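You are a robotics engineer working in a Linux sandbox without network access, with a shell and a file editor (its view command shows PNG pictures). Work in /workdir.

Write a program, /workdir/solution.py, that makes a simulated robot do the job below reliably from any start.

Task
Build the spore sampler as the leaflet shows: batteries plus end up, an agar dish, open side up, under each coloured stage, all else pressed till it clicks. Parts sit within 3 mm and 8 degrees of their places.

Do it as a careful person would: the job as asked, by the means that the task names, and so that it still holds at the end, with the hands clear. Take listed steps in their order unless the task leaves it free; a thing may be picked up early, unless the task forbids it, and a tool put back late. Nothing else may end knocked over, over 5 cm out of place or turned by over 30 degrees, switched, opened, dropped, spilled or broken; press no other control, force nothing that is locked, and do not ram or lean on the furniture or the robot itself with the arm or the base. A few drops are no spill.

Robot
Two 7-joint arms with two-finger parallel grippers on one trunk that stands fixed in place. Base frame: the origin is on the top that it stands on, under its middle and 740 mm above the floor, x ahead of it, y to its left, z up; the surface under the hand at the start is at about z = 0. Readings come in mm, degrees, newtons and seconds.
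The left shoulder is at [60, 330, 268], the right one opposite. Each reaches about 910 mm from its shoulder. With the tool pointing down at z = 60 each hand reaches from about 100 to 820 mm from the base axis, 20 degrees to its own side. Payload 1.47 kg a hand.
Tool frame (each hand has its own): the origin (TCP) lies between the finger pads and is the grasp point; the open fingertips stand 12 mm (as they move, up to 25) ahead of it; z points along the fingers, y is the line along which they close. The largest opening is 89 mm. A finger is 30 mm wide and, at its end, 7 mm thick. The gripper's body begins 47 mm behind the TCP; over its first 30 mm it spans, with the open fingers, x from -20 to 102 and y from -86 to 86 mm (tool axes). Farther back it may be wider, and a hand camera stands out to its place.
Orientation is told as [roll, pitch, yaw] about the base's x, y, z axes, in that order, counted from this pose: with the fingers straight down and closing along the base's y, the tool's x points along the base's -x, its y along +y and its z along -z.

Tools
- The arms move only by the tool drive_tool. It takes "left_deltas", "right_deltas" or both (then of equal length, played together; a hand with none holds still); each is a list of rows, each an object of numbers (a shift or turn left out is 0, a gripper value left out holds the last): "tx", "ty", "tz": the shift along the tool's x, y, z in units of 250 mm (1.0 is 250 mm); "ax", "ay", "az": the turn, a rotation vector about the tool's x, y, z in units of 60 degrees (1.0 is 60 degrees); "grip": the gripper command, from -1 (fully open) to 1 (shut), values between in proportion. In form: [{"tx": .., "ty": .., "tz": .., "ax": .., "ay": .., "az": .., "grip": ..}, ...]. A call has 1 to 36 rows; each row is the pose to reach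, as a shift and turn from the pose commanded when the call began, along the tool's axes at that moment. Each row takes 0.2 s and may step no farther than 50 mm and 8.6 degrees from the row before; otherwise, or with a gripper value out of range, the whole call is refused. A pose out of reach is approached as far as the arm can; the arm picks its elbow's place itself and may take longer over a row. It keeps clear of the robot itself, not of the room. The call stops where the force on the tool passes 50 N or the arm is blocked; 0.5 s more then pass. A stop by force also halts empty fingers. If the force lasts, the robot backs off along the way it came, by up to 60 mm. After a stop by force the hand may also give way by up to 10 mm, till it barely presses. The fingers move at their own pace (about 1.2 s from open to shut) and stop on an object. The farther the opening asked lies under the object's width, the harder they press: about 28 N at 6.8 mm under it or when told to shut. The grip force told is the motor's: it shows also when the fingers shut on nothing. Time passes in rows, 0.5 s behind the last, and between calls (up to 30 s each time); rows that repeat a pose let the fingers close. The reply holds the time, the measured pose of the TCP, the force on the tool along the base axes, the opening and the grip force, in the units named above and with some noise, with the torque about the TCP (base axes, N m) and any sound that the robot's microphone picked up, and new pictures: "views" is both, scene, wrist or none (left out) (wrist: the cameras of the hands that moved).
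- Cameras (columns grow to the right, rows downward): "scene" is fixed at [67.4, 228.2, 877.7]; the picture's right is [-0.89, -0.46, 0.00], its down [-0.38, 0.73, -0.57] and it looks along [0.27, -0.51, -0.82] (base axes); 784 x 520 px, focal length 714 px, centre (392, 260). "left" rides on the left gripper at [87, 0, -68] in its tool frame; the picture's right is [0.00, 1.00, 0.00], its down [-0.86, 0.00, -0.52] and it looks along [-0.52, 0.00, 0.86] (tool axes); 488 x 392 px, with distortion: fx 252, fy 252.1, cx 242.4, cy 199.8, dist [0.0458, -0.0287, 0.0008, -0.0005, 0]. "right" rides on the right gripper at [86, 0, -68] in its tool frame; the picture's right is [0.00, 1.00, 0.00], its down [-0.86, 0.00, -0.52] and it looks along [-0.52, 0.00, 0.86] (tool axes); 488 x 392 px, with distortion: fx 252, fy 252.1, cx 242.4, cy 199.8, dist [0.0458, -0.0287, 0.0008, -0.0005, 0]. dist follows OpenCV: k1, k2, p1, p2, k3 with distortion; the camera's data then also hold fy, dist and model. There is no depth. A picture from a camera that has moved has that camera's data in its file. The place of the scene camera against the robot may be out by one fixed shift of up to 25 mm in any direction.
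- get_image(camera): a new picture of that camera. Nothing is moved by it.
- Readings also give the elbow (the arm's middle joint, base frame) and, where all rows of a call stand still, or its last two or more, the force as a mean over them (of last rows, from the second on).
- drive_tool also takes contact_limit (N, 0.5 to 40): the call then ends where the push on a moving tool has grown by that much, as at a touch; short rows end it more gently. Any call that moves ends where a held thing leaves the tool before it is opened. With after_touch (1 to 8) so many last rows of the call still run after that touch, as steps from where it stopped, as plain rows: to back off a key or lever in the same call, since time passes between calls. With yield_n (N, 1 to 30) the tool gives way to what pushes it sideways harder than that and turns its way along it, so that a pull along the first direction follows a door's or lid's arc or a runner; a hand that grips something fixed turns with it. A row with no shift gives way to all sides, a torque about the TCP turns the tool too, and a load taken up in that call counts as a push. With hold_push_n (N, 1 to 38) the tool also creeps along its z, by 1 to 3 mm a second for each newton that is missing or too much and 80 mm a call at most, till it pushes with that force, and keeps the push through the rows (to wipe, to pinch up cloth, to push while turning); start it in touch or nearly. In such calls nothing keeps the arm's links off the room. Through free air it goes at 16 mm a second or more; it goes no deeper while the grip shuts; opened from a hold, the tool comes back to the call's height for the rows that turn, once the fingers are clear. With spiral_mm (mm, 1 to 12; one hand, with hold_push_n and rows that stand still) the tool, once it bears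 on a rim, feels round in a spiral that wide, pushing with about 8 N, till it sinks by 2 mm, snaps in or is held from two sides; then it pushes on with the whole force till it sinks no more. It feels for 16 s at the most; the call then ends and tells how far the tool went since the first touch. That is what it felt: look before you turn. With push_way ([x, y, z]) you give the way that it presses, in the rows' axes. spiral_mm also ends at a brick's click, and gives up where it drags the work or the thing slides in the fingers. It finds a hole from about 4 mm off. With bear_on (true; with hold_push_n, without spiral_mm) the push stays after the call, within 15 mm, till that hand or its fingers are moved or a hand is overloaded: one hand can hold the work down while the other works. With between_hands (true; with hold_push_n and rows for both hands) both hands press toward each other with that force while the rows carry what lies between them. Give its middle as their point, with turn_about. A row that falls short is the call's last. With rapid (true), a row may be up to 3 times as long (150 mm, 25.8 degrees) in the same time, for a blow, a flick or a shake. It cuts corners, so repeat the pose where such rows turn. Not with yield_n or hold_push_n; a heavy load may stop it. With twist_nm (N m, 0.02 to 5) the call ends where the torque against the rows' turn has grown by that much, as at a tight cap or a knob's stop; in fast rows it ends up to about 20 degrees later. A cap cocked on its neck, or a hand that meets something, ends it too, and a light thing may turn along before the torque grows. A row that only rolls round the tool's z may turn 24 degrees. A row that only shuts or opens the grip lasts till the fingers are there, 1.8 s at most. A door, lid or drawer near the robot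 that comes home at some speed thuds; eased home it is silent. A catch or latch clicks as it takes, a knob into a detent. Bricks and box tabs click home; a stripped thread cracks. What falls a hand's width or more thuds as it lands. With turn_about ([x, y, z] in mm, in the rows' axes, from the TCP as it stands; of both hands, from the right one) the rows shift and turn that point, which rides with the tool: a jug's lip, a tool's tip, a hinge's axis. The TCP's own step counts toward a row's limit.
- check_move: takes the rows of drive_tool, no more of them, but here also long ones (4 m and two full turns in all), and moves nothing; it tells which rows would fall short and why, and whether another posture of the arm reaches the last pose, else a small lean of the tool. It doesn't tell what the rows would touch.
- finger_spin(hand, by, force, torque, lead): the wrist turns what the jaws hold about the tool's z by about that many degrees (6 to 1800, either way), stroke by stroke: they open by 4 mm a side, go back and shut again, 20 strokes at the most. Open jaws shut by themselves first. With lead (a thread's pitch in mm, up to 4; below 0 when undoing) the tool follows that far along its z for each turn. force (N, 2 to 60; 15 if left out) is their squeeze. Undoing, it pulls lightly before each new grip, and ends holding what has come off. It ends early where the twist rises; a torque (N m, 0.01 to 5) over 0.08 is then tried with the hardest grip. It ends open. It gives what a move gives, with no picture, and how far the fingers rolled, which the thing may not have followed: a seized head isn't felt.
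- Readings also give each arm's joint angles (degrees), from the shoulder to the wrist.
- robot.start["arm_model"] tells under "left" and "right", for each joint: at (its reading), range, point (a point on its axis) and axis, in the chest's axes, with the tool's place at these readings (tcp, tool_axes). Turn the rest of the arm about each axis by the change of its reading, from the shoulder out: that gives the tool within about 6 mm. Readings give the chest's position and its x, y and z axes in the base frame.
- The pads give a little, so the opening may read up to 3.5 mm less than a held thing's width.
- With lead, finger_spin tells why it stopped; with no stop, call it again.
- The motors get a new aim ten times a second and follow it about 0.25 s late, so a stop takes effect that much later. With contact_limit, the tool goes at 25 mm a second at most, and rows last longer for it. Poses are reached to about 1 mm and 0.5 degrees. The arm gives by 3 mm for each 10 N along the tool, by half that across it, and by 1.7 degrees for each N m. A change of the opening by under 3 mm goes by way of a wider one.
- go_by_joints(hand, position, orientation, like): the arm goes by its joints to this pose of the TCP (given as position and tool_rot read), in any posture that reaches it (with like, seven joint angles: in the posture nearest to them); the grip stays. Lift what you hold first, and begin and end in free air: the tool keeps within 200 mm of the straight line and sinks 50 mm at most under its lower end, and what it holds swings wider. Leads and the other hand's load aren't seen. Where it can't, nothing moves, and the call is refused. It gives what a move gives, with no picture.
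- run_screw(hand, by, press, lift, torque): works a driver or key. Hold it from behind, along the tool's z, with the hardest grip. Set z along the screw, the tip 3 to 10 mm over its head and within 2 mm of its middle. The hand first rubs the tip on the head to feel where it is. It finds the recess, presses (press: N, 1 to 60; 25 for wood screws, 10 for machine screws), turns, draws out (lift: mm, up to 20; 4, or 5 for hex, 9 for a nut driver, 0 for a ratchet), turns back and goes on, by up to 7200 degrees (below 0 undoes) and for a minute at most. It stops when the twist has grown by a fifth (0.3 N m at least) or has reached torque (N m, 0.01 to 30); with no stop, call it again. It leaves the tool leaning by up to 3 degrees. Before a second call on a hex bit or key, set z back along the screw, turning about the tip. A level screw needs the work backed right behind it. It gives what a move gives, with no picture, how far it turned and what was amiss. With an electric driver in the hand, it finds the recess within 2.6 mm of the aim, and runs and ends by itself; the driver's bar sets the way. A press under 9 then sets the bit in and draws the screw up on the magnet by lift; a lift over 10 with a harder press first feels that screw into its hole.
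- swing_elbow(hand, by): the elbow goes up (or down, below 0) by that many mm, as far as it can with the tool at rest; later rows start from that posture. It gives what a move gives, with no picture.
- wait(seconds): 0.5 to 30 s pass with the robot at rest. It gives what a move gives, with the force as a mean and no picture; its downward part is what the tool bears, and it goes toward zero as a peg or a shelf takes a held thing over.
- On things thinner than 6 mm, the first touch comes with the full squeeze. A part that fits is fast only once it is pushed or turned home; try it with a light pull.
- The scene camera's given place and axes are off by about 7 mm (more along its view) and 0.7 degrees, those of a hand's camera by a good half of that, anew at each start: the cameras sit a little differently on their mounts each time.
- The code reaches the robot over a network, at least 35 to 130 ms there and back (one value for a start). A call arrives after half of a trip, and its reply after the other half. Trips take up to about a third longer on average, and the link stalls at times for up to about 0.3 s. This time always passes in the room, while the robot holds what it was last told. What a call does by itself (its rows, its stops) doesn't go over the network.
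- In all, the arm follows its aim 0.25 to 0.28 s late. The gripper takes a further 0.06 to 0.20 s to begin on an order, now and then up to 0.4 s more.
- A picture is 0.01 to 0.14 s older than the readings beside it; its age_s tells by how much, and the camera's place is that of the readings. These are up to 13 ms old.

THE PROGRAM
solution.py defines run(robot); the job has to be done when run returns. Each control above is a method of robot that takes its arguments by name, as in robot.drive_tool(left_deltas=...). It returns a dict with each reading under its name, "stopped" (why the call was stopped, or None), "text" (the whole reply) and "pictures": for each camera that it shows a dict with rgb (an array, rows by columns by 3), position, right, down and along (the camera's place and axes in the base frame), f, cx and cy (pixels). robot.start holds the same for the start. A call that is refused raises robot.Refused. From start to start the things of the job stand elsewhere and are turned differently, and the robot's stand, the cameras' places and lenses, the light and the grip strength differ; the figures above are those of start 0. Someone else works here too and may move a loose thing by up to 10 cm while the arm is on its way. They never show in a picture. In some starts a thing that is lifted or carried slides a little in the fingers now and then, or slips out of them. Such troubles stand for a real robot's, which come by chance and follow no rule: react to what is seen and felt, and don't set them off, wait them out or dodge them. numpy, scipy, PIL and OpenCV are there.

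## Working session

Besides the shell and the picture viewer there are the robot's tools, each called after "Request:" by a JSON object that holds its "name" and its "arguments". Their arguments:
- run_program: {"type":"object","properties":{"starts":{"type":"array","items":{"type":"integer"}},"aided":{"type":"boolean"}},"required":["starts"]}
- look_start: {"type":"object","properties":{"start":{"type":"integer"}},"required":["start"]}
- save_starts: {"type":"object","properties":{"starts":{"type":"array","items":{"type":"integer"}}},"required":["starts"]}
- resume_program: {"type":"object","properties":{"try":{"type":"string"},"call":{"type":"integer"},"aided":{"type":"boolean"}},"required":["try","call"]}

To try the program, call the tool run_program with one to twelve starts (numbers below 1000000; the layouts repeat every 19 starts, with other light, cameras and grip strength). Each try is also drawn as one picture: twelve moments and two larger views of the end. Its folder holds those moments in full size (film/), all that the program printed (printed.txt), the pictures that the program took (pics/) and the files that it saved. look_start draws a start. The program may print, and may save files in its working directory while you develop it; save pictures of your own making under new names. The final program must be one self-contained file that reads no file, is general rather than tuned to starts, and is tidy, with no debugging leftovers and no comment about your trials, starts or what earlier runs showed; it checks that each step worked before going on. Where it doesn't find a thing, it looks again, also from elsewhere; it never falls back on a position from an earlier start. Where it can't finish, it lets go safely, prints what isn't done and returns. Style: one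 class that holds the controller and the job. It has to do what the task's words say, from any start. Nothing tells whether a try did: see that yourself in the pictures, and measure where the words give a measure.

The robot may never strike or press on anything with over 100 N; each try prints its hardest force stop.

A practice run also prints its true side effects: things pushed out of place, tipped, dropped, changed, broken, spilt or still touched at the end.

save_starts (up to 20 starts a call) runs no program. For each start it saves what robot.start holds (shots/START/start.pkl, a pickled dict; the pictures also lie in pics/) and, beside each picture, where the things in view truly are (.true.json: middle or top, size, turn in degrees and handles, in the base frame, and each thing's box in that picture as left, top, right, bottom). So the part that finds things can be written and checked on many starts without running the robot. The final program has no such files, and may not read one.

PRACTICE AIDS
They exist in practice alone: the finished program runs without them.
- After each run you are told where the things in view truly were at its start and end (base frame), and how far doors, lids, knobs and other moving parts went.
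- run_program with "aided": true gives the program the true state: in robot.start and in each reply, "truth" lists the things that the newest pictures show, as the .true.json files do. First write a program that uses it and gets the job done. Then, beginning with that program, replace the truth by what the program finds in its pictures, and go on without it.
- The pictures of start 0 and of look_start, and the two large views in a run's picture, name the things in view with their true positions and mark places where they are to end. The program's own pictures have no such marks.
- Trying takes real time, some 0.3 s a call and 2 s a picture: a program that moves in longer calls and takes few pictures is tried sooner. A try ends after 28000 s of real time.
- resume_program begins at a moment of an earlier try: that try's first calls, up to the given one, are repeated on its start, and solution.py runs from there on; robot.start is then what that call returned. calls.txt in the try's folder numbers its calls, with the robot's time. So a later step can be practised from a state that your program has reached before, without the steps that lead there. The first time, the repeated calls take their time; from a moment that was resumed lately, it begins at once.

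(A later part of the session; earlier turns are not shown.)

```bash
cd /workdir; cat runs/015_start4/log.txt | sed "s/, / /g; s/'//g" | cut -d' ' -f3- | cut -c1-200
```

```text
left park (220 740) [-64.9 -6.6 -3.6 99.3 -0.2 87.3 -88.3]
  yaw 0 z 40 [!?187 !?101 o181 o181 o163 o132]
  yaw 0 z 120 [!?188 !?108 o184 o185 o168 o159]
  yaw 0 z 200 [!?199 !?122 o189 o211 o174 o159]
  yaw 0 z 280 [!?220 !?146 o186 o216 o186 o175]
  yaw 180 z 40 [!?187 !?101 o188 o180 o165 b144]
  yaw 180 z 120 [!?188 !?107 o189 o185 o180 o159]
  yaw 180 z 200 [!?200 !?122 o193 o196 o190 o177]
  yaw 180 z 280 [!?220 !?146 o181 o187 o197 o186]
left park (-40 760) [-98.5 -6.4 -4.4 98.9 -0.3 87.5 -122.8]
  yaw 0 z 40 [!?187 !?101 o172 b156 b141 b119]
  yaw 0 z 120 [!?188 !?108 o178 o165 o144 o116]
  yaw 0 z 200 [!?200 !?122 o205 o165 o147 o121]
  yaw 0 z 280 [!?220 !?146 o211 o188 o153 o141]
left park (400 620) [-40.9 -5.4 0.1 98.0 0.2 87.3 -60.6]
  yaw 0 z 40 [!?187 !?101 o164 o166 o180 o171]
  yaw 0 z 120 [!?188 !?108 o162 o176 o185 o177]
  yaw 0 z 200 [!?200 !?122 o157 o197 o206 o189]
  yaw 0 z 280 [!?220 !?146 o155 o200 o212 o177]
  own w 88 yaw 180 [?125 b125 b82]
  own w 88 yaw 135 [?123 b130 b112]
  own w 88 yaw 90 [b164 b157 b130]
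  own w 30 yaw 180 [?125 b125 b89]
  own w 30 yaw 135 [?123 b121 b95]
  own w 30 yaw 90 [b141 b131 b103]
right park (220 740) [-65.9 -6.6 -2.5 99.1 -0.3 87.3 -88.3]
  yaw 0 z 40 [!?185 !?102 o183 o181 o164 o129]
  yaw 0 z 120 [!?188 !?106 o186 o185 o168 o160]
  yaw 0 z 200 [!?199 !?122 o190 o212 o173 o160]
  yaw 0 z 280 [!?219 !?146 o187 o216 o185 o174]
  yaw 180 z 40 [!?186 !?101 o188 o180 o164 b144]
  yaw 180 z 120 [!?188 !?106 o189 o183 o179 o160]
  yaw 180 z 200 [!?199 !?122 o193 o197 o190 o174]
  yaw 180 z 280 [!?219 !?145 o181 o188 o195 o183]
right park (-40 760) [-99.3 -6.5 -3.3 99.1 -0.3 87.2 -122.6]
  yaw 0 z 40 [!?185 !?102 o172 b157 b141 b119]
  yaw 0 z 120 [!?188 !?106 o178 o165 o144 o116]
  yaw 0 z 200 [!?199 !?122 o207 o165 o146 o122]
  yaw 0 z 280 [!?219 !?146 o211 o188 o153 o142]
right park (400 620) [-41.8 -5.2 1.5 97.8 -0.1 87.3 -60.2]
  yaw 0 z 40 [!?185 !?102 o166 o168 o178 o173]
  yaw 0 z 120 [!?188 !?106 o164 o176 o185 o175]
  yaw 0 z 200 [!?199 !?122 o158 o197 o207 o187]
  yaw 0 z 280 [!?219 !?146 o157 o200 o212 o175]
  own w 88 yaw 180 [?127 b125 b82]
  own w 88 yaw 135 [?124 b130 b113]
  own w 88 yaw 90 [b162 b157 b130]
  own w 30 yaw 180 [?127 b125 b89]
  own w 30 yaw 135 [?124 b121 b97]
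  own w 30 yaw 90 [b142 b133 b103]
```

```bash
cd /workdir && ls && wc -l src/* && cat build.sh dev_tail.py
```

```text
__pycache__
ba0.py
build.sh
dev_collect.py
dev_tail.py
dims.py
e1.py
e2.py
e3.py
e4.py
ev.sh
exp2_tail.py
exp_tail.py
fitbase.py
lg.sh
lib0.py
mock.py
mont.py
off.py
pics
rl.py
runs
shots
solution.py
src
start0
sub.py
t1.py
t10.py
t11.py
t12.py
t13.py
t14.py
t15.py
t16.py
t17.py
t18.py
t2.py
t20.py
t21.py
t22.py
t23.py
t24.py
t25.py
t26.py
t27.py
t3.py
t4.py
t5.py
t6.py
t7.py
t8.py
t9.py
tmp
tools_mont.py
vis0.py
   28 src/10_head.py
   69 src/15_geom.py
  118 src/17_shapes.py
   82 src/18_kit.py
  145 src/20_motion.py
  180 src/30_vision.py
  216 src/35_find.py
  151 src/40_plan.py
  192 src/50_look.py
  238 src/60_job.py
 1419 total
#!/bin/sh
cd /workdir
if [ "$1" = final ]; then cat src/*.py > solution.py; else cat src/*.py dev_tail.py > solution.py; fi
python3 -m py_compile solution.py && wc -l solution.py


import pickle, time, traceback
np.set_printoptions(precision=1, suppress=True, linewidth=200)
def _r(v): return np.round(np.asarray(v,float),1).tolist()
class Dev(SporeSampler):
    def __init__(s, robot):
        s.meta=[]; s.truth=robot.start.get('truth'); s.ncall=0; s.lines=[]; s.t=0; s.brief=[]; s.slips=0
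        super().__init__(robot)
    def say(s,*a,brief=False):
        line='%d %.0fs '%(s.ncall,s.t)+' '.join(str(x) for x in a); s.lines.append(line)
        if brief: s.brief.append(line)
    def take(s, reply):
        s.ncall+=1; s.t=reply.get('t',0); st=super().take(reply); h=s.active or 'left'
        if s.trace is not None: s.trace.append((s.pose(h)[0][2],s.force(h)[2],reply.get('heard')))
        if s.t>s.limit: s.limit=1e9; raise TimeoutError('dev abort')
        if reply.get('heard') or (st and 'contact' not in str(st) and 'push' not in str(st)):
            s.say('  EV',reply.get('heard'),'|',str(st)[:110],'w',s.opening(h),brief=bool(reply.get('heard') not in ('snap',None,'') or (st and not s.quiet)))
        elif st: s.say('  stop',str(st)[:60],_r(s.pose(h)[0]))
        return st
    quiet=False; limit=1150
    def go(s,hand,position,axes,q):
        n=s.ncall; r=super().go(hand,position,axes,q)
        if r and n==s.ncall: s.ncall+=1; s.say('GO refused',hand,_r(position),r[:200],brief=True)
        return r
    def travel(s,hand,position,axes):
        t=time.process_time(); r=super().travel(hand,position,axes); t=time.process_time()-t
        if not r or t>2: s.say('travel',r,hand,_r(s.aim[hand][0]),'->',_r(position),'cpu %.1f'%t,brief=not r)
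        return r
    def snap(s, hand):
        o=s.listen(s.robot.get_image(camera=hand)); s.ncall+=1; o.get('heard') and s.say('  EV pic',o['heard'],brief=True); p=o['pictures'][hand]; s.truth=o.get('truth')
        v=s.view_of(hand,p); v.n=len(s.meta); v.truth=s.truth
        s.meta.append(dict(call=s.ncall,jpg=cv2.imencode('.png',v.rgb)[1],view={k:x for k,x in vars(v).items() if k not in('rgb','layers','held')},
            held=v.held and s.dump(v.held),mount={h:m.copy() for h,m in s.mount.items()},parts=[s.dump(p) for p in s.parts],base=s.base and s.dump(s.base),
            board=s.board and s.dump(s.board),fixtures=s.fixtures,cloths=s.cloths))
        return v
    def dump(s,t): return {k:(x.name if k=='shape' else id(x) if k=='tag' else x) for k,x in vars(t).items()}
    def err(s,t,truth=None):
        key=t.shape.name.split()[0] if t.shape.name!='battery' else 'sampler battery'
        key={'battery':'cover'}.get(key,key)
        c=[u for u in (truth or s.truth or []) if key in u['name']]
        if not c: return ''
        m=t.place+t.axes[:,2]*(25.5 if t.shape is BASE else 13.5 if 'stage' in t.shape.name else t.shape.height/2)
        u=min(c,key=lambda u:np.linalg.norm(m-u['centre']))
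        return 'ERR%s tilt%s'%(_r(m-u['centre']),u['tilt'])
    def desc(s,t): return '%s %s tilt %.1f like %.2f match %.2f %s'%(t.shape.name,_r(t.place),tilt(t),getattr(t,'likeness',-1),getattr(t,'match',-1),s.err(t))
    def survey(s):
        r=super().survey()
        if r:
            s.say('survey base',_r(s.base.place),'yaw %.0f'%heading(s.base.axes[:,0]),'match %.2f'%s.base.match,'missing',dict(s.missing()),'cpu %.0f'%time.process_time(),brief=True)
            s.say('mounts',s.mount)
            for p in s.parts: s.say('  ',s.desc(p))
        return r
    def install(s,kind,foot):
        s.say('== install',kind); r=super().install(kind,foot)
        if not r: s.say('FAILED',kind,brief=True)
        return r
    def plan_grip(s,part,targets,*a,**k):
        t=time.process_time(); p=super().plan_grip(part,targets,*a,**k)
        s.say('plan',part.shape.name,_r(part.place),'tilt %.0f'%tilt(part),p and '%s cost %.1f lean %.0f w %.0f open %.0f seat %s'%(p.hand,p.cost,angle(p.hold.axes[:,2],-UP),p.hold.width,p.opening,p.target.seated),'cpu %.1f'%(time.process_time()-t),brief=not p)
        return p
    def sight(s,thing,view,slack):
        r=super().sight(thing,view,slack); s.say('  sight v%d'%view.n,s.desc(r),'moved',_r(r.place-thing.place)); return r
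    def sight_held(s,hand,view):
        a=s.held[hand]; super().sight_held(hand,view); b=s.held[hand]; d=b.place-a.place; an=angle(a.axes[:,2],b.axes[:,2])
        s.say('  held v%d'%view.n,s.desc(s.in_room(hand)),'change',_r(d),'%.1f deg'%an,brief=np.linalg.norm(d)>3 or an>5)
    def gone(s,part,views):
        r=super().gone(part,views)
        if r: s.say('  gone',[v.n for v in views],s.desc(part),brief=True)
        return r
    def seek(s,point):
        s.say('seek',_r(point),dict(s.missing()),brief=True); super().seek(point); s.say('seek done',dict(s.missing()),brief=bool(s.missing()))
    def take_stock(s,views):
        t=time.process_time(); r=super().take_stock(views)
        for p in r: s.say('  found',[views[0].n,views[-1].n],s.desc(p),'cpu %.0f'%(time.process_time()-t),brief=True)
        return r
    def grip(s,hand,part,width):
        r=super().grip(hand,part,width); s.say('  grip',r,'w',s.opening(hand),'at',_r(s.pose(hand)[0]),brief=not r); return r
    def lower(s,hand,target,height):
        a=s.in_room(hand).place; s.quiet=True; r=super().lower(hand,target,height); s.quiet=False
        s.say('  lower',target.shape.name,r,'from',_r(a-target.place),'to',_r(s.in_room(hand).place-target.place),'F',_r(s.force(hand)),'un',s.unclicked,brief=not r); return r
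    def press_home(s,hand,part):
        n=s.ncall; s.quiet=True; s.trace=[]; r=super().press_home(hand,part); s.quiet=False; tr=s.trace; s.trace=None
        z0=part.place[2]+part.shape.top+fingertip(PINCH)
        s.say('  home',part.shape.name,r,'calls',s.ncall-n,' '.join('%.1f/%.0f%s'%(z-z0,f,h or '') for z,f,h in tr[4:]),brief=not r or 'snap' not in str(tr) or 'pop' in str(tr)); return r
    def follow_base(s,views):
        r=super().follow_base(views); s.say('follow base',r,s.desc(s.last),brief=True); return r
    trace=None
    def judged(s,thing,views):
        r=super().judged(thing,views); s.last=r; return r
    def sits(s,hand,part):
        n=len(s.meta); r=super().sits(hand,part); s.say('  sits',r,'v%d'%n,s.desc(s.last),'off',_r(s.last.place-part.place),brief=not r or len(s.meta)>n+1); return r
def run(robot):
    s=Dev(robot)
    try: s.build()
    except BaseException: s.say(traceback.format_exc()[-500:] if 'dev abort' not in traceback.format_exc() else 'ABORT',brief=True)
    open('log.txt','w').write('\n'.join(s.lines)+'\n')
    pickle.dump(dict(meta=s.meta,start={k:v for k,v in robot.start.items() if k!='pictures'}),open('meta.pkl','wb'))
    print('\n'.join(l[:130] for l in s.brief[1:] if 'force on the tool changed' not in l)[:700]); print('t %.0f calls %d pics %d cpu %.0f'%(s.t,s.ncall,len(s.meta),time.process_time()))
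```

```bash
cd /workdir && cat src/10_head.py src/15_geom.py src/17_shapes.py src/18_kit.py src/20_motion.py
```

```text
"""Builds the spore sampler of the leaflet with a two-armed robot.

The hand cameras map the table and are calibrated on the sampler's base. Each part
is then located by fitting its edges, gripped, measured in the fingers, lowered on
its seat by touch and checked. Lengths are in mm, angles in degrees, forces in N.
"""
from collections import Counter
from itertools import product
from types import SimpleNamespace as Record

import cv2
import numpy as np
from scipy.spatial.transform import Rotation

# ---------------------------------------------------------------------- the robot
HANDS = ("left", "right")
OTHER = {"left": "right", "right": "left"}
SIDE = {"left": 1, "right": -1}
UP = np.array([0.0, 0.0, 1.0])
TOOL_DOWN = np.diag([-1.0, 1.0, -1.0])
FULL_OPENING = 88.8
CAMERA_PLACE = np.array([87.0, 0.0, -68.0])
CAMERA_PITCH = 31.2
CAMERA_AXIS = np.array([-0.518, 0.0, 0.855])
STAND = [  # x, y, half length, half width, rounding, bottom, top
    (0, 0, 0, 0, 50, 0, 60), (-10, 0, 85, 20, 7, 55, 102), (-15, 0, 15, 0, 24, 95, 900),
    (60, 330, 0, 0, 63, 0, 20), (60, -330, 0, 0, 63, 0, 20),
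    (60, 330, 0, 0, 57, 0, 320), (60, -330, 0, 0, 57, 0, 320)]


def unit(v):
    v = np.asarray(v, float)
    return v / (np.linalg.norm(v, axis=-1, keepdims=True) + 1e-12)


def turn(axis, degrees):
    """Rotation matrices about a unit axis, for one angle or an array of them."""
    x, y, z = axis
    k = np.array([[0, -z, y], [z, 0, -x], [-y, x, 0]], float)
    a = np.radians(degrees)[..., None, None]
    return np.eye(3) + np.sin(a) * k + (1 - np.cos(a)) * (k @ k)


def spin(vector):
    """Rotation matrix of a rotation vector in degrees."""
    return turn(unit(vector), np.linalg.norm(vector))


def turn_between(a, b):
    """Rotation vector, in degrees, that takes the axes a to the axes b."""
    return Rotation.from_matrix(b @ np.swapaxes(a, -1, -2)).as_rotvec(degrees=True)


def angle(a, b):
    return np.degrees(np.arccos(np.clip(np.sum(unit(a) * unit(b), -1), -1, 1)))


def heading(v):
    return np.degrees(np.arctan2(v[..., 1], v[..., 0]))


def swing(a, b):
    """The smallest rotation that takes the direction a to the direction b."""
    axis = np.cross(a, b)
    return turn(unit(axis) if np.linalg.norm(axis) > 1e-9 else (0, 1, 0), angle(a, b))


def tool_axes(yaw, pitch=0.0):
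    return turn(UP, yaw) @ turn((0, 1, 0), pitch) @ TOOL_DOWN


def fingertip(opening):
    """How far the fingertips stand ahead of the TCP: they swing on 55 mm links."""
    return np.sqrt(55 ** 2 - (opening / 2 - 8.9) ** 2) - 30.0


def block(x, y, a, b, r, bottom, top, yaw=0.0, lean=0.0):
    """An obstacle: a rectangle of half sizes a, b, grown by r; it may lean along x."""
    return np.array([[x, y, a, b, r, bottom, top, np.radians(yaw), lean]], float)


def gaps(points, blocks):
    """Distance of each point to the nearest of the blocks; negative inside one."""
    x, y, a, b, r, bottom, top, yaw, lean = blocks.T.astype(np.float32)
    p = np.asarray(points, np.float32)
    z = p[..., 2:3]
    dx, dy = p[..., 0:1] - x - lean * z, p[..., 1:2] - y
    u = np.abs(dx * np.cos(yaw) + dy * np.sin(yaw)) - a
    v = np.abs(dy * np.cos(yaw) - dx * np.sin(yaw)) - b
    side = np.sqrt(np.maximum(u, 0) ** 2 + np.maximum(v, 0) ** 2) + np.minimum(np.maximum(u, v), 0) - r
    height = np.maximum(z - top, bottom - z)
    outside = np.sqrt(np.maximum(side, 0) ** 2 + np.maximum(height, 0) ** 2)
    return (outside + np.minimum(np.maximum(side, height), 0)).min(-1, initial=999)


def grown(blocks, by):
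    return blocks + (0, 0, 0, 0, by, 0, by, 0, 0)


def hoop(r, z, x=0.0, y=0.0):
    """Points along a level circle, each followed by its tangent."""
    a = np.linspace(0, 2 * np.pi, int(np.clip(2 * r, 12, 36)), endpoint=False)
    return np.c_[x + r * np.cos(a), y + r * np.sin(a), z + 0 * a, -np.sin(a), np.cos(a), 0 * a]


def stroke(a, b):
    """Points along a straight edge, each followed by its tangent."""
    along = np.subtract(b, a)
    length = np.sqrt(along @ along)
    count = min(max(int(length / 4), 2), 24)
    points = a + np.outer(np.arange(count) + 0.5, along / count)
    return np.hstack([points, np.tile(along / length, (count, 1))])


def outline(a, b, z, x=0.0):
    corners = [(x + a, b, z), (x - a, b, z), (x - a, -b, z), (x + a, -b, z)]
    return np.vstack([stroke(corners[i - 1], corners[i]) for i in range(4)])


def patch(xs, ys, zs):
    return np.stack(np.meshgrid(xs, ys, zs), -1).reshape(-1, 3).astype(float)


def turned(name, section, **more):
    """A round part from its section: radius, height and the colour that begins there."""
    corners = np.array([row[:2] for row in section], float)
    inside = np.zeros((400, 160), np.uint8)
    cv2.fillPoly(inside, [np.rint(4 * corners + (0, 32)).astype(np.int32)], 1)
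    field = (cv2.distanceTransform(1 - inside, cv2.DIST_L2, 3)
             - cv2.distanceTransform(inside, cv2.DIST_L2, 3)) / 4

    def distance(p):
        rows = (4 * p[..., 2] + 32.5).astype(int).clip(0, 399)
        return field[rows, np.minimum(4 * np.hypot(p[..., 0], p[..., 1]) + 0.5, 159).astype(int)]

    paint, walls = {}, []
    for a, b, row in zip(corners, corners[1:], section):
        if b[1] - a[1] > 3:
            walls.append((a, b))
        for r, z in stroke(a, b)[::2, :2] if len(row) > 2 else ():
            paint[row[2]] = np.vstack([paint.get(row[2], np.zeros((0, 3))), hoop(r, z)[::3, :3]])
    radius, height = corners.max(0)
    edges = np.vstack([hoop(r, z) for r, z in corners if r > 0])
    return Record(**dict(name=name, edges=edges, hull=edges[:, :3], walls=walls, paint=paint,
                         distance=distance, height=height, top=height, radius=radius, tiers=[]) | more)


def boxy(name, a, b, height, bevel=(0, 0), **more):
    """A box of half sizes a and b."""
    solid = block(0, 0, a, b, 0, 0, height)
    posts = [stroke((x, y, 0), (x, y, height)) for x in (-a, a) for y in (-b, b)]
    edges = np.vstack([outline(a, b, 0.5), outline(a - bevel[0], b - bevel[1], height), *posts])
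    return Record(**dict(name=name, edges=edges, hull=patch((-a, a), (-b, b), (0, height)), walls=[],
                         paint={}, distance=lambda p: gaps(p, solid), height=height, top=height,
                         radius=0, tiers=[]) | more)


def thing_at(shape, place, axes):
    """A thing with the middle of its foot at this place."""
    return Record(shape=shape, place=np.array(place, float), axes=axes, tag=object(),
                  hand=None, seated=False, inspected=False)


def middle(thing):
    return thing.place + thing.axes[:, 2] * thing.shape.height / 2


def tilt(thing):
    return angle(thing.axes[:, 2], UP)


def blocks_of(thing):
    """Upright blocks that enclose a thing."""
    shape, axes = thing.shape, thing.axes
    if shape.tiers and tilt(thing) < 5:
        z = thing.place[2]
        return np.vstack([block(*(thing.place + x * axes[:, 0])[:2], a, b, r, z, z + top, heading(axes[:, 0]))
                          for x, a, b, r, top in shape.tiers])
    yaw = heading(axes[:, 2 if shape.radius else np.abs(axes[2]).argmin()])
    points = (thing.place + shape.hull @ axes.T) @ turn(UP, yaw)
    low, high = points.min(0), points.max(0)
    half = (high - low)[:2] / 2
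    r = min(shape.radius * abs(axes[2, 2]), *half)
    return block(*(turn(UP, yaw) @ (low + high))[:2] / 2, *(half - r), r, low[2], high[2], yaw)


def finger_boxes(opening):
    """The corners of the fingers' ends, shanks and links, in the tool's axes."""
    tip, y = fingertip(opening), opening / 2
    steps = [(0, 7, 0), (0, 9, 12), (0, 16, 42), (-10, 46, 72)]
    levels = [patch((-15.5, 15.5), (y + inner, y + outer), tip - back) for inner, outer, back in steps]
    boxes = [np.vstack(pair) for pair in zip(levels, levels[1:])]
    return boxes + [box * (1, -1, 1) for box in boxes]


def hand_balls(opening):
    """Balls that enclose the hand at this opening: x, y, z in the tool's axes, and radius."""
    tip, y = fingertip(opening), opening / 2
    knuckle = (0, np.interp(opening, (0, 26, 56, 89), (42, 54, 66, 76)),
               np.interp(opening, (0, 26, 56, 89), (-42, -43, -52, -66)))
    rods = [((-14, y + 1, tip - 1), (14, y + 1, tip - 1), 1, 5),
            ((-14, y + 6, tip - 1), (14, y + 6, tip - 1), 1, 5),
            ((-11, y + 4, tip - 10), (11, y + 4, tip - 10), 4, 3),
            ((-8, y + 7, tip - 22), (8, y + 7, tip - 22), 7.5, 2),
            ((-8, y + 8, tip - 36), (8, y + 8, tip - 36), 8.5, 2),
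            ((0, y + 17, tip - 48), knuckle, 12, 3), (knuckle, (0, 42, -95), 12, 3),
            ((0, 12, -67), (0, 36, -67), 22, 2), ((0, 16, -108), (0, 16, -108), 36, 1)]
    rods += [(np.multiply(a, (1, -1, 1)), np.multiply(b, (1, -1, 1)), r, n) for a, b, r, n in rods]
    rods += [((-39, 0, -92), (-39, 0, -110), 21, 2), ((91, 0, -80), (50, 0, -112), 23, 3),
             ((0, 0, -150), (0, 0, -270), 43, 4)]
    return np.vstack([np.c_[np.linspace(a, b, n), np.full(n, r)] for a, b, r, n in rods])


def changed(thing, **fields):
    return Record(**vars(thing) | fields)


# ---------------------------------------------------------------------- the kit
COLOURS = {  # hue, its tolerance, least and most saturation, least and most brightness
    "purple": (295, 45, 0.3, 1, 0.1, 1), "blue": (218, 18, 0.5, 1, 0.1, 1),
    "green": (115, 42, 0.4, 1, 0.1, 1), "yellow": (51, 12, 0.55, 1, 0.2, 1),
    "red": (2, 13, 0.55, 1, 0.15, 1), "orange": (20, 7, 0.58, 1, 0.2, 1),
    "amber": (33, 7, 0.66, 1, 0.2, 1), "moss": (110, 55, 0.15, 0.8, 0.05, 0.6),
    "warm": (31, 10, 0.2, 1, 0.2, 1), "wood": (35, 10, 0.24, 0.66, 0.25, 1), "grey": (0, 180, 0, 0.33, 0.25, 1),
    "black": (0, 180, 0, 0.4, 0, 0.45), "dyed": (215, 175, 0.45, 1, 0.1, 1)}
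STAGES = ("purple", "blue", "green", "yellow", "red")

# sign: what a thing is sought by: a colour, and the height and half sizes of its clearest outline.
SHAPES = {
    colour: turned(
        colour + " stage",
        [(0, 19, colour), (24.8, 19), (24.8, 0.3), (27.9, 0.7, colour), (27.9, 21.8, colour),
         (24.2, 22.3), (24.2, 26.3), (21, 26.3), (20.6, 22.4, colour), (0, 22.4)],
        sign=(colour, 22, 28, 28), tiers=[(0, 0, 0, 28, 22), (0, 0, 0, 24.5, 26.8)],
        grips=[(56, 4, 22)], lead=5, clicks=True, top=22.4)
    for colour in STAGES}
SHAPES.update(
    dish=turned(
        "agar dish",
        [(0, 0, "grey"), (19.4, 0), (19.6, 15), (17.9, 15), (18, 8.7, "warm"), (0, 8.7)],
        sign=("amber", 15, 19, 19), grips=[(39, 7, 15), (39, 2.5, 15)], lead=5, clicks=False),
    cap=turned(
        "dust cap",
        [(0, 12, "orange"), (10.4, 12), (10.4, 0.3), (13.4, 0.6, "orange"), (13.3, 15.7, "orange"),
         (0, 15.7)],
        sign=("orange", 16, 13.4, 13.4), grips=[(27, 3.5, 16)], lead=13, clicks=True),
    battery=turned(
        "battery",
        [(0, 0.8), (12.8, 0.8, "moss"), (12.9, 33.8), (12.8, 47.6, "grey"), (3.5, 48), (3.4, 49.8),
         (0, 49.8)],
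        sign=("grey", 48, 12.8, 12.8), grips=[(26, 40, 47.6), (26, 12, 47.6)], lead=35, clicks=False),
    meter=turned(
        "flow meter",
        [(0, 1.2), (4.7, 1.2, "black"), (4.9, 13.2), (9.3, 13.2, "black"), (9.3, 23),
         (9.2, 67.6, "black"), (9.2, 74.8, "black"), (0, 74.8)],
        sign=("black", 75, 9.2, 9.2), grips=[(18.6, 50, 75), (18.6, 28, 75)], lead=13, clicks=True),
    cone=turned(
        "inlet cone",
        [(7.3, 25, "grey"), (24.8, 10), (24.8, 0), (27.9, 0), (27.9, 11.9, "grey"), (9.9, 26.9),
         (9.7, 39.6), (7.3, 40)],
        sign=("grey", 12, 28, 28), tiers=[(0, 0, 0, r, top) for r, top in
                                           ((28, 16), (23, 21), (17, 27), (10, 40))],
        grips=[(20, 28.3, 40), (56, 2.5, 12)], lead=5, clicks=True),
    cover=boxy(
        "battery cover", 21.4, 38.5, 21.2, bevel=(0.1, 0.65), sign=("black", 22, 21.8, 38.6),
        grips=[(43, 4, 21.6), (77, 4, 21.6)], lead=5, clicks=True,
        paint={"black": patch((-18, 0, 18), np.linspace(-35, 35, 6), (0, 21.6))}))
BASE = boxy(
    "base", 100, 50, 46, sign=("grey", 50, 22.5, 22.5),
    tiers=[(0, 100, 50, 0, 46), (66, 18, 35, 0, 50.5), (-5, 0, 0, 24.5, 51)],
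    edges=np.vstack([outline(100, 50, 46.2), hoop(13.5, 45.4, 66, 16), hoop(13.5, 45.4, 66, -16),
                     hoop(5.35, 45.4, -74)]),
    paint={"grey": patch(np.linspace(-92, 40, 9), (-42, -30, 30, 42), 46)})
BOARD = boxy("board", 170, 317, 9, edges=outline(170, 317, 9))
LEAFLET = boxy("leaflet", 0.5, 210, 297, paint={"near busy": patch(-1, np.arange(-200, 201, 10), (20, 50, 80, 110))})

# The leaflet's steps: the part, and the place of its foot in the base's axes.
STEPS = [("battery", (66, 16, 12)), ("battery", (66, -16, 12)), ("cover", (66, 0, 46)),
         *[(kind, (-5, 0, 46 + 22 * i)) for i, colour in enumerate(STAGES) for kind in ("dish", colour)],
         ("cone", (-5, 0, 156)), ("cap", (-5, 0, 183)), ("meter", (-74, 0, 33))]
COUNTS = Counter(kind for kind, _ in STEPS)
CELL, MAP_CORNER, MAP_SIZE = 3.0, (-30.0, -900.0), (260, 600)
MAP_SPOTS = MAP_CORNER + CELL * np.stack(np.meshgrid(*map(np.arange, MAP_SIZE)), -1)
SURE = 0.4
RANGE = 330


def cell_of(points):
    """Column and row on the table's maps."""
    return np.rint((points[..., :2] - MAP_CORNER) / CELL).astype(int).T.tolist()


HOVER, CRUISE, RELEASE, PINCH = 80, 98, 9, 6
ATTEMPTS = 12
ROUND = ((-100, 0), (100, 0), (35, 25), (-155, 30), (-35, 0), (155, 0))
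LEANS = ((15, 5), (30, 10), (30, 0), (45, 10), (45, 0), (45, -4), (60, 0), (60, 10),
         (70, 10), (88, 10))


class SporeSampler:
    """The controller and the job."""

    def __init__(self, robot):
        self.robot = robot
        self.state = robot.start
        self.chest = np.array(robot.start["chest position"], float)
        self.arms = {hand: self.arm_model(hand) for hand in HANDS}
        self.aim = {hand: self.pose(hand) for hand in HANDS}
        self.mount = {hand: np.zeros(6) for hand in HANDS}
        self.held = dict.fromkeys(HANDS)
        self.unclicked = 0
        self.fixtures = np.vstack([block(*row) for row in STAND])
        self.cloths = self.fixtures[:0]
        self.board = self.base = self.seat = None
        self.parts, self.failures, self.phantoms = [], [], []
        self.active = None

    # ------------------------------------------------------------------ kinematics
    def arm_model(self, hand):
        """The arm's joints in the base frame, with all of them at zero."""
        model = self.robot.start["arm_model"][hand]
        points = np.array(model["point"] + [model["tcp"]], float) + self.chest
        axes = np.vstack([unit(model["axis"]), model["tool_axes"]])
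        for i, reading in enumerate(model["at"]):
            back = turn(axes[i], -reading)
            points[i + 1:] = points[i] + (points[i + 1:] - points[i]) @ back.T
            axes[i + 1:] = axes[i + 1:] @ back.T
        return Record(shoulder=points[0], links=np.diff(points, axis=0), axes=axes[:7],
                      tool=axes[7:].T, limits=np.array(model["range"], float))

    def forward(self, hand, q):
        """Joint points (the TCP last), joint axes and tool axes for rows of angles."""
        arm = self.arms[hand]
        axes, points = [], [np.tile(arm.shoulder, (len(q), 1))]
        frame = np.tile(np.eye(3), (len(q), 1, 1))
        for i in range(7):
            axes.append(frame @ arm.axes[i])
            frame = frame @ turn(arm.axes[i], q[:, i])
            points.append(points[-1] + frame @ arm.links[i])
        return np.stack(points, 1), np.stack(axes, 1), frame @ arm.tool

    def inverse(self, hand, positions, axes):
        """Elbow-up joint angles for tool poses, and how far each keeps from a limit."""
        arm = self.arms[hand]
        positions, axes = np.reshape(positions, (-1, 3)), np.reshape(axes, (-1, 3, 3))
        out = positions - 200 * axes[:, :, 2] - arm.shoulder
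        bearing = np.degrees(np.arctan2(out[:, 1], out[:, 0]))
        yaw = np.degrees(np.arctan2(-axes[:, 0, 1], axes[:, 1, 1]))
        q = np.tile([0.0, 0, 0, 110, 0, 70, 0], (len(out), 1))
        q[:, 0], q[:, 6] = bearing * arm.axes[0, 2], (bearing - yaw + 180) * arm.axes[6, 2]
        moved = [0, 1, 3, 4, 5, 6]
        for _ in range(16):
            points, joints, tool = self.forward(hand, q)
            miss = np.hstack([positions - points[:, 7], 200 * np.radians(turn_between(tool, axes))])
            if np.abs(miss).max() < 0.1:
                break
            j = np.dstack([np.cross(joints, points[:, 7:] - points[:, :7]), 200 * joints])[:, moved]
            step = np.linalg.solve(j @ j.transpose(0, 2, 1) + 60 * np.eye(6), j @ miss[..., None])
            step = np.degrees(step[..., 0])
            q[:, moved] += step * np.minimum(1, 25 / np.abs(step).max(1, keepdims=True).clip(1e-9))
        q[:, [0, 4, 6]] = (q[:, [0, 4, 6]] + 180) % 360 - 180
        room = np.minimum(q - arm.limits[:, 0], arm.limits[:, 1] - q).min(1)
        room = np.minimum(room, np.minimum(q[:, 3] - 24, np.abs(q[:, 5]) - 4))
        return q, np.where(np.abs(miss).max(1) < 0.5, room, -99)

    # ------------------------------------------------------------------ readings
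    def pose(self, hand):
        axes = Rotation.from_euler("xyz", self.state[hand + "_tool_rot"], degrees=True).as_matrix()
        return np.array(self.state[hand + "_position"], float), axes @ TOOL_DOWN

    def joints(self, hand):
        return np.array(self.state[hand + "_joint angles"], float)

    def opening(self, hand):
        return self.state[hand + "_gripper_width"]

    def force(self, hand):
        return np.array(self.state[hand + "_wrist_force"], float)

    def listen(self, reply):
        """Keep count of the joints that are yet to click, or have come undone."""
        heard = str(reply.get("heard"))
        self.unclicked = max(self.unclicked + heard.count("pop") - heard.count("snap"), 0)
        return reply

    def take(self, reply):
        self.state = self.listen(reply)
        return reply["stopped"]

    # ------------------------------------------------------------------ moves
    def drive(self, hand, position, axes=None, pace=40.0, opening=None, rest=0, **options):
        """A straight move of the tool, pace mm to a row. Returns why it stopped, if it did."""
        start, frame = self.aim[hand]
        axes = frame if axes is None else axes
        shift, twist = (position - start) @ frame, turn_between(frame, axes) @ frame
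        count = int(np.ceil(max(np.linalg.norm(shift) / pace, np.linalg.norm(twist) / 7, 1)))
        count = min(count, 36 - rest)
        rows = []
        for i in [*range(1, count + 1)] + [count] * rest:
            values = np.r_[shift / 250, twist / 60] * i / count
            rows.append(dict(zip(("tx", "ty", "tz", "ax", "ay", "az"), values.tolist())))
            if opening is not None:
                rows[-1]["grip"] = float(np.clip(1 - 2 * opening / FULL_OPENING, -1, 1))
        stopped = self.take(self.robot.drive_tool(**{hand + "_deltas": rows}, **options))
        short = np.linalg.norm(self.pose(hand)[0] - position) > 12
        self.aim[hand] = self.pose(hand) if stopped or short else (np.array(position, float), axes)
        return stopped or ("fell short" if short else None)

    def shift(self, hand, by, **options):
        return self.drive(hand, self.aim[hand][0] + by, **options)

    def set_opening(self, hand, opening):
        return self.shift(hand, 0, opening=opening)

    def rise(self, hand, level):
        """Lift the empty hand to this height, also if it first loses touch with something."""
        goal = np.r_[self.aim[hand][0][:2], level]
        if self.drive(hand, goal, pace=15):
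            self.drive(hand, goal, pace=15)

    def go(self, hand, position, axes, q):
        """A straight move of the joints. Returns why it failed, if it did.

        It is made in legs that bow so little that the arm picks no way of its own.
        """
        a, between, b = self.forward(hand, np.linspace(self.joints(hand), q, 3))[0][:, 7]
        bow = between - (a + b) / 2
        legs = 1 + int(np.sqrt(max(np.linalg.norm(bow) / 150, -bow[2] / 35)))
        stops = np.linspace(self.joints(hand), q, legs + 1)[1:]
        points, _, frames = self.forward(hand, stops)
        points[-1, 7], frames[-1] = position, axes
        for point, frame, like in zip(points[:, 7], frames, stops):
            angles = Rotation.from_matrix(frame @ TOOL_DOWN).as_euler("xyz", degrees=True)
            try:
                stopped = self.take(self.robot.go_by_joints(
                    hand=hand, position=point.tolist(), orientation=angles.tolist(), like=like.tolist()))
            except self.robot.Refused as refusal:
                return str(refusal)
            self.aim[hand] = self.pose(hand) if stopped else (point, frame)
            if stopped:
                return stopped
        return None
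```

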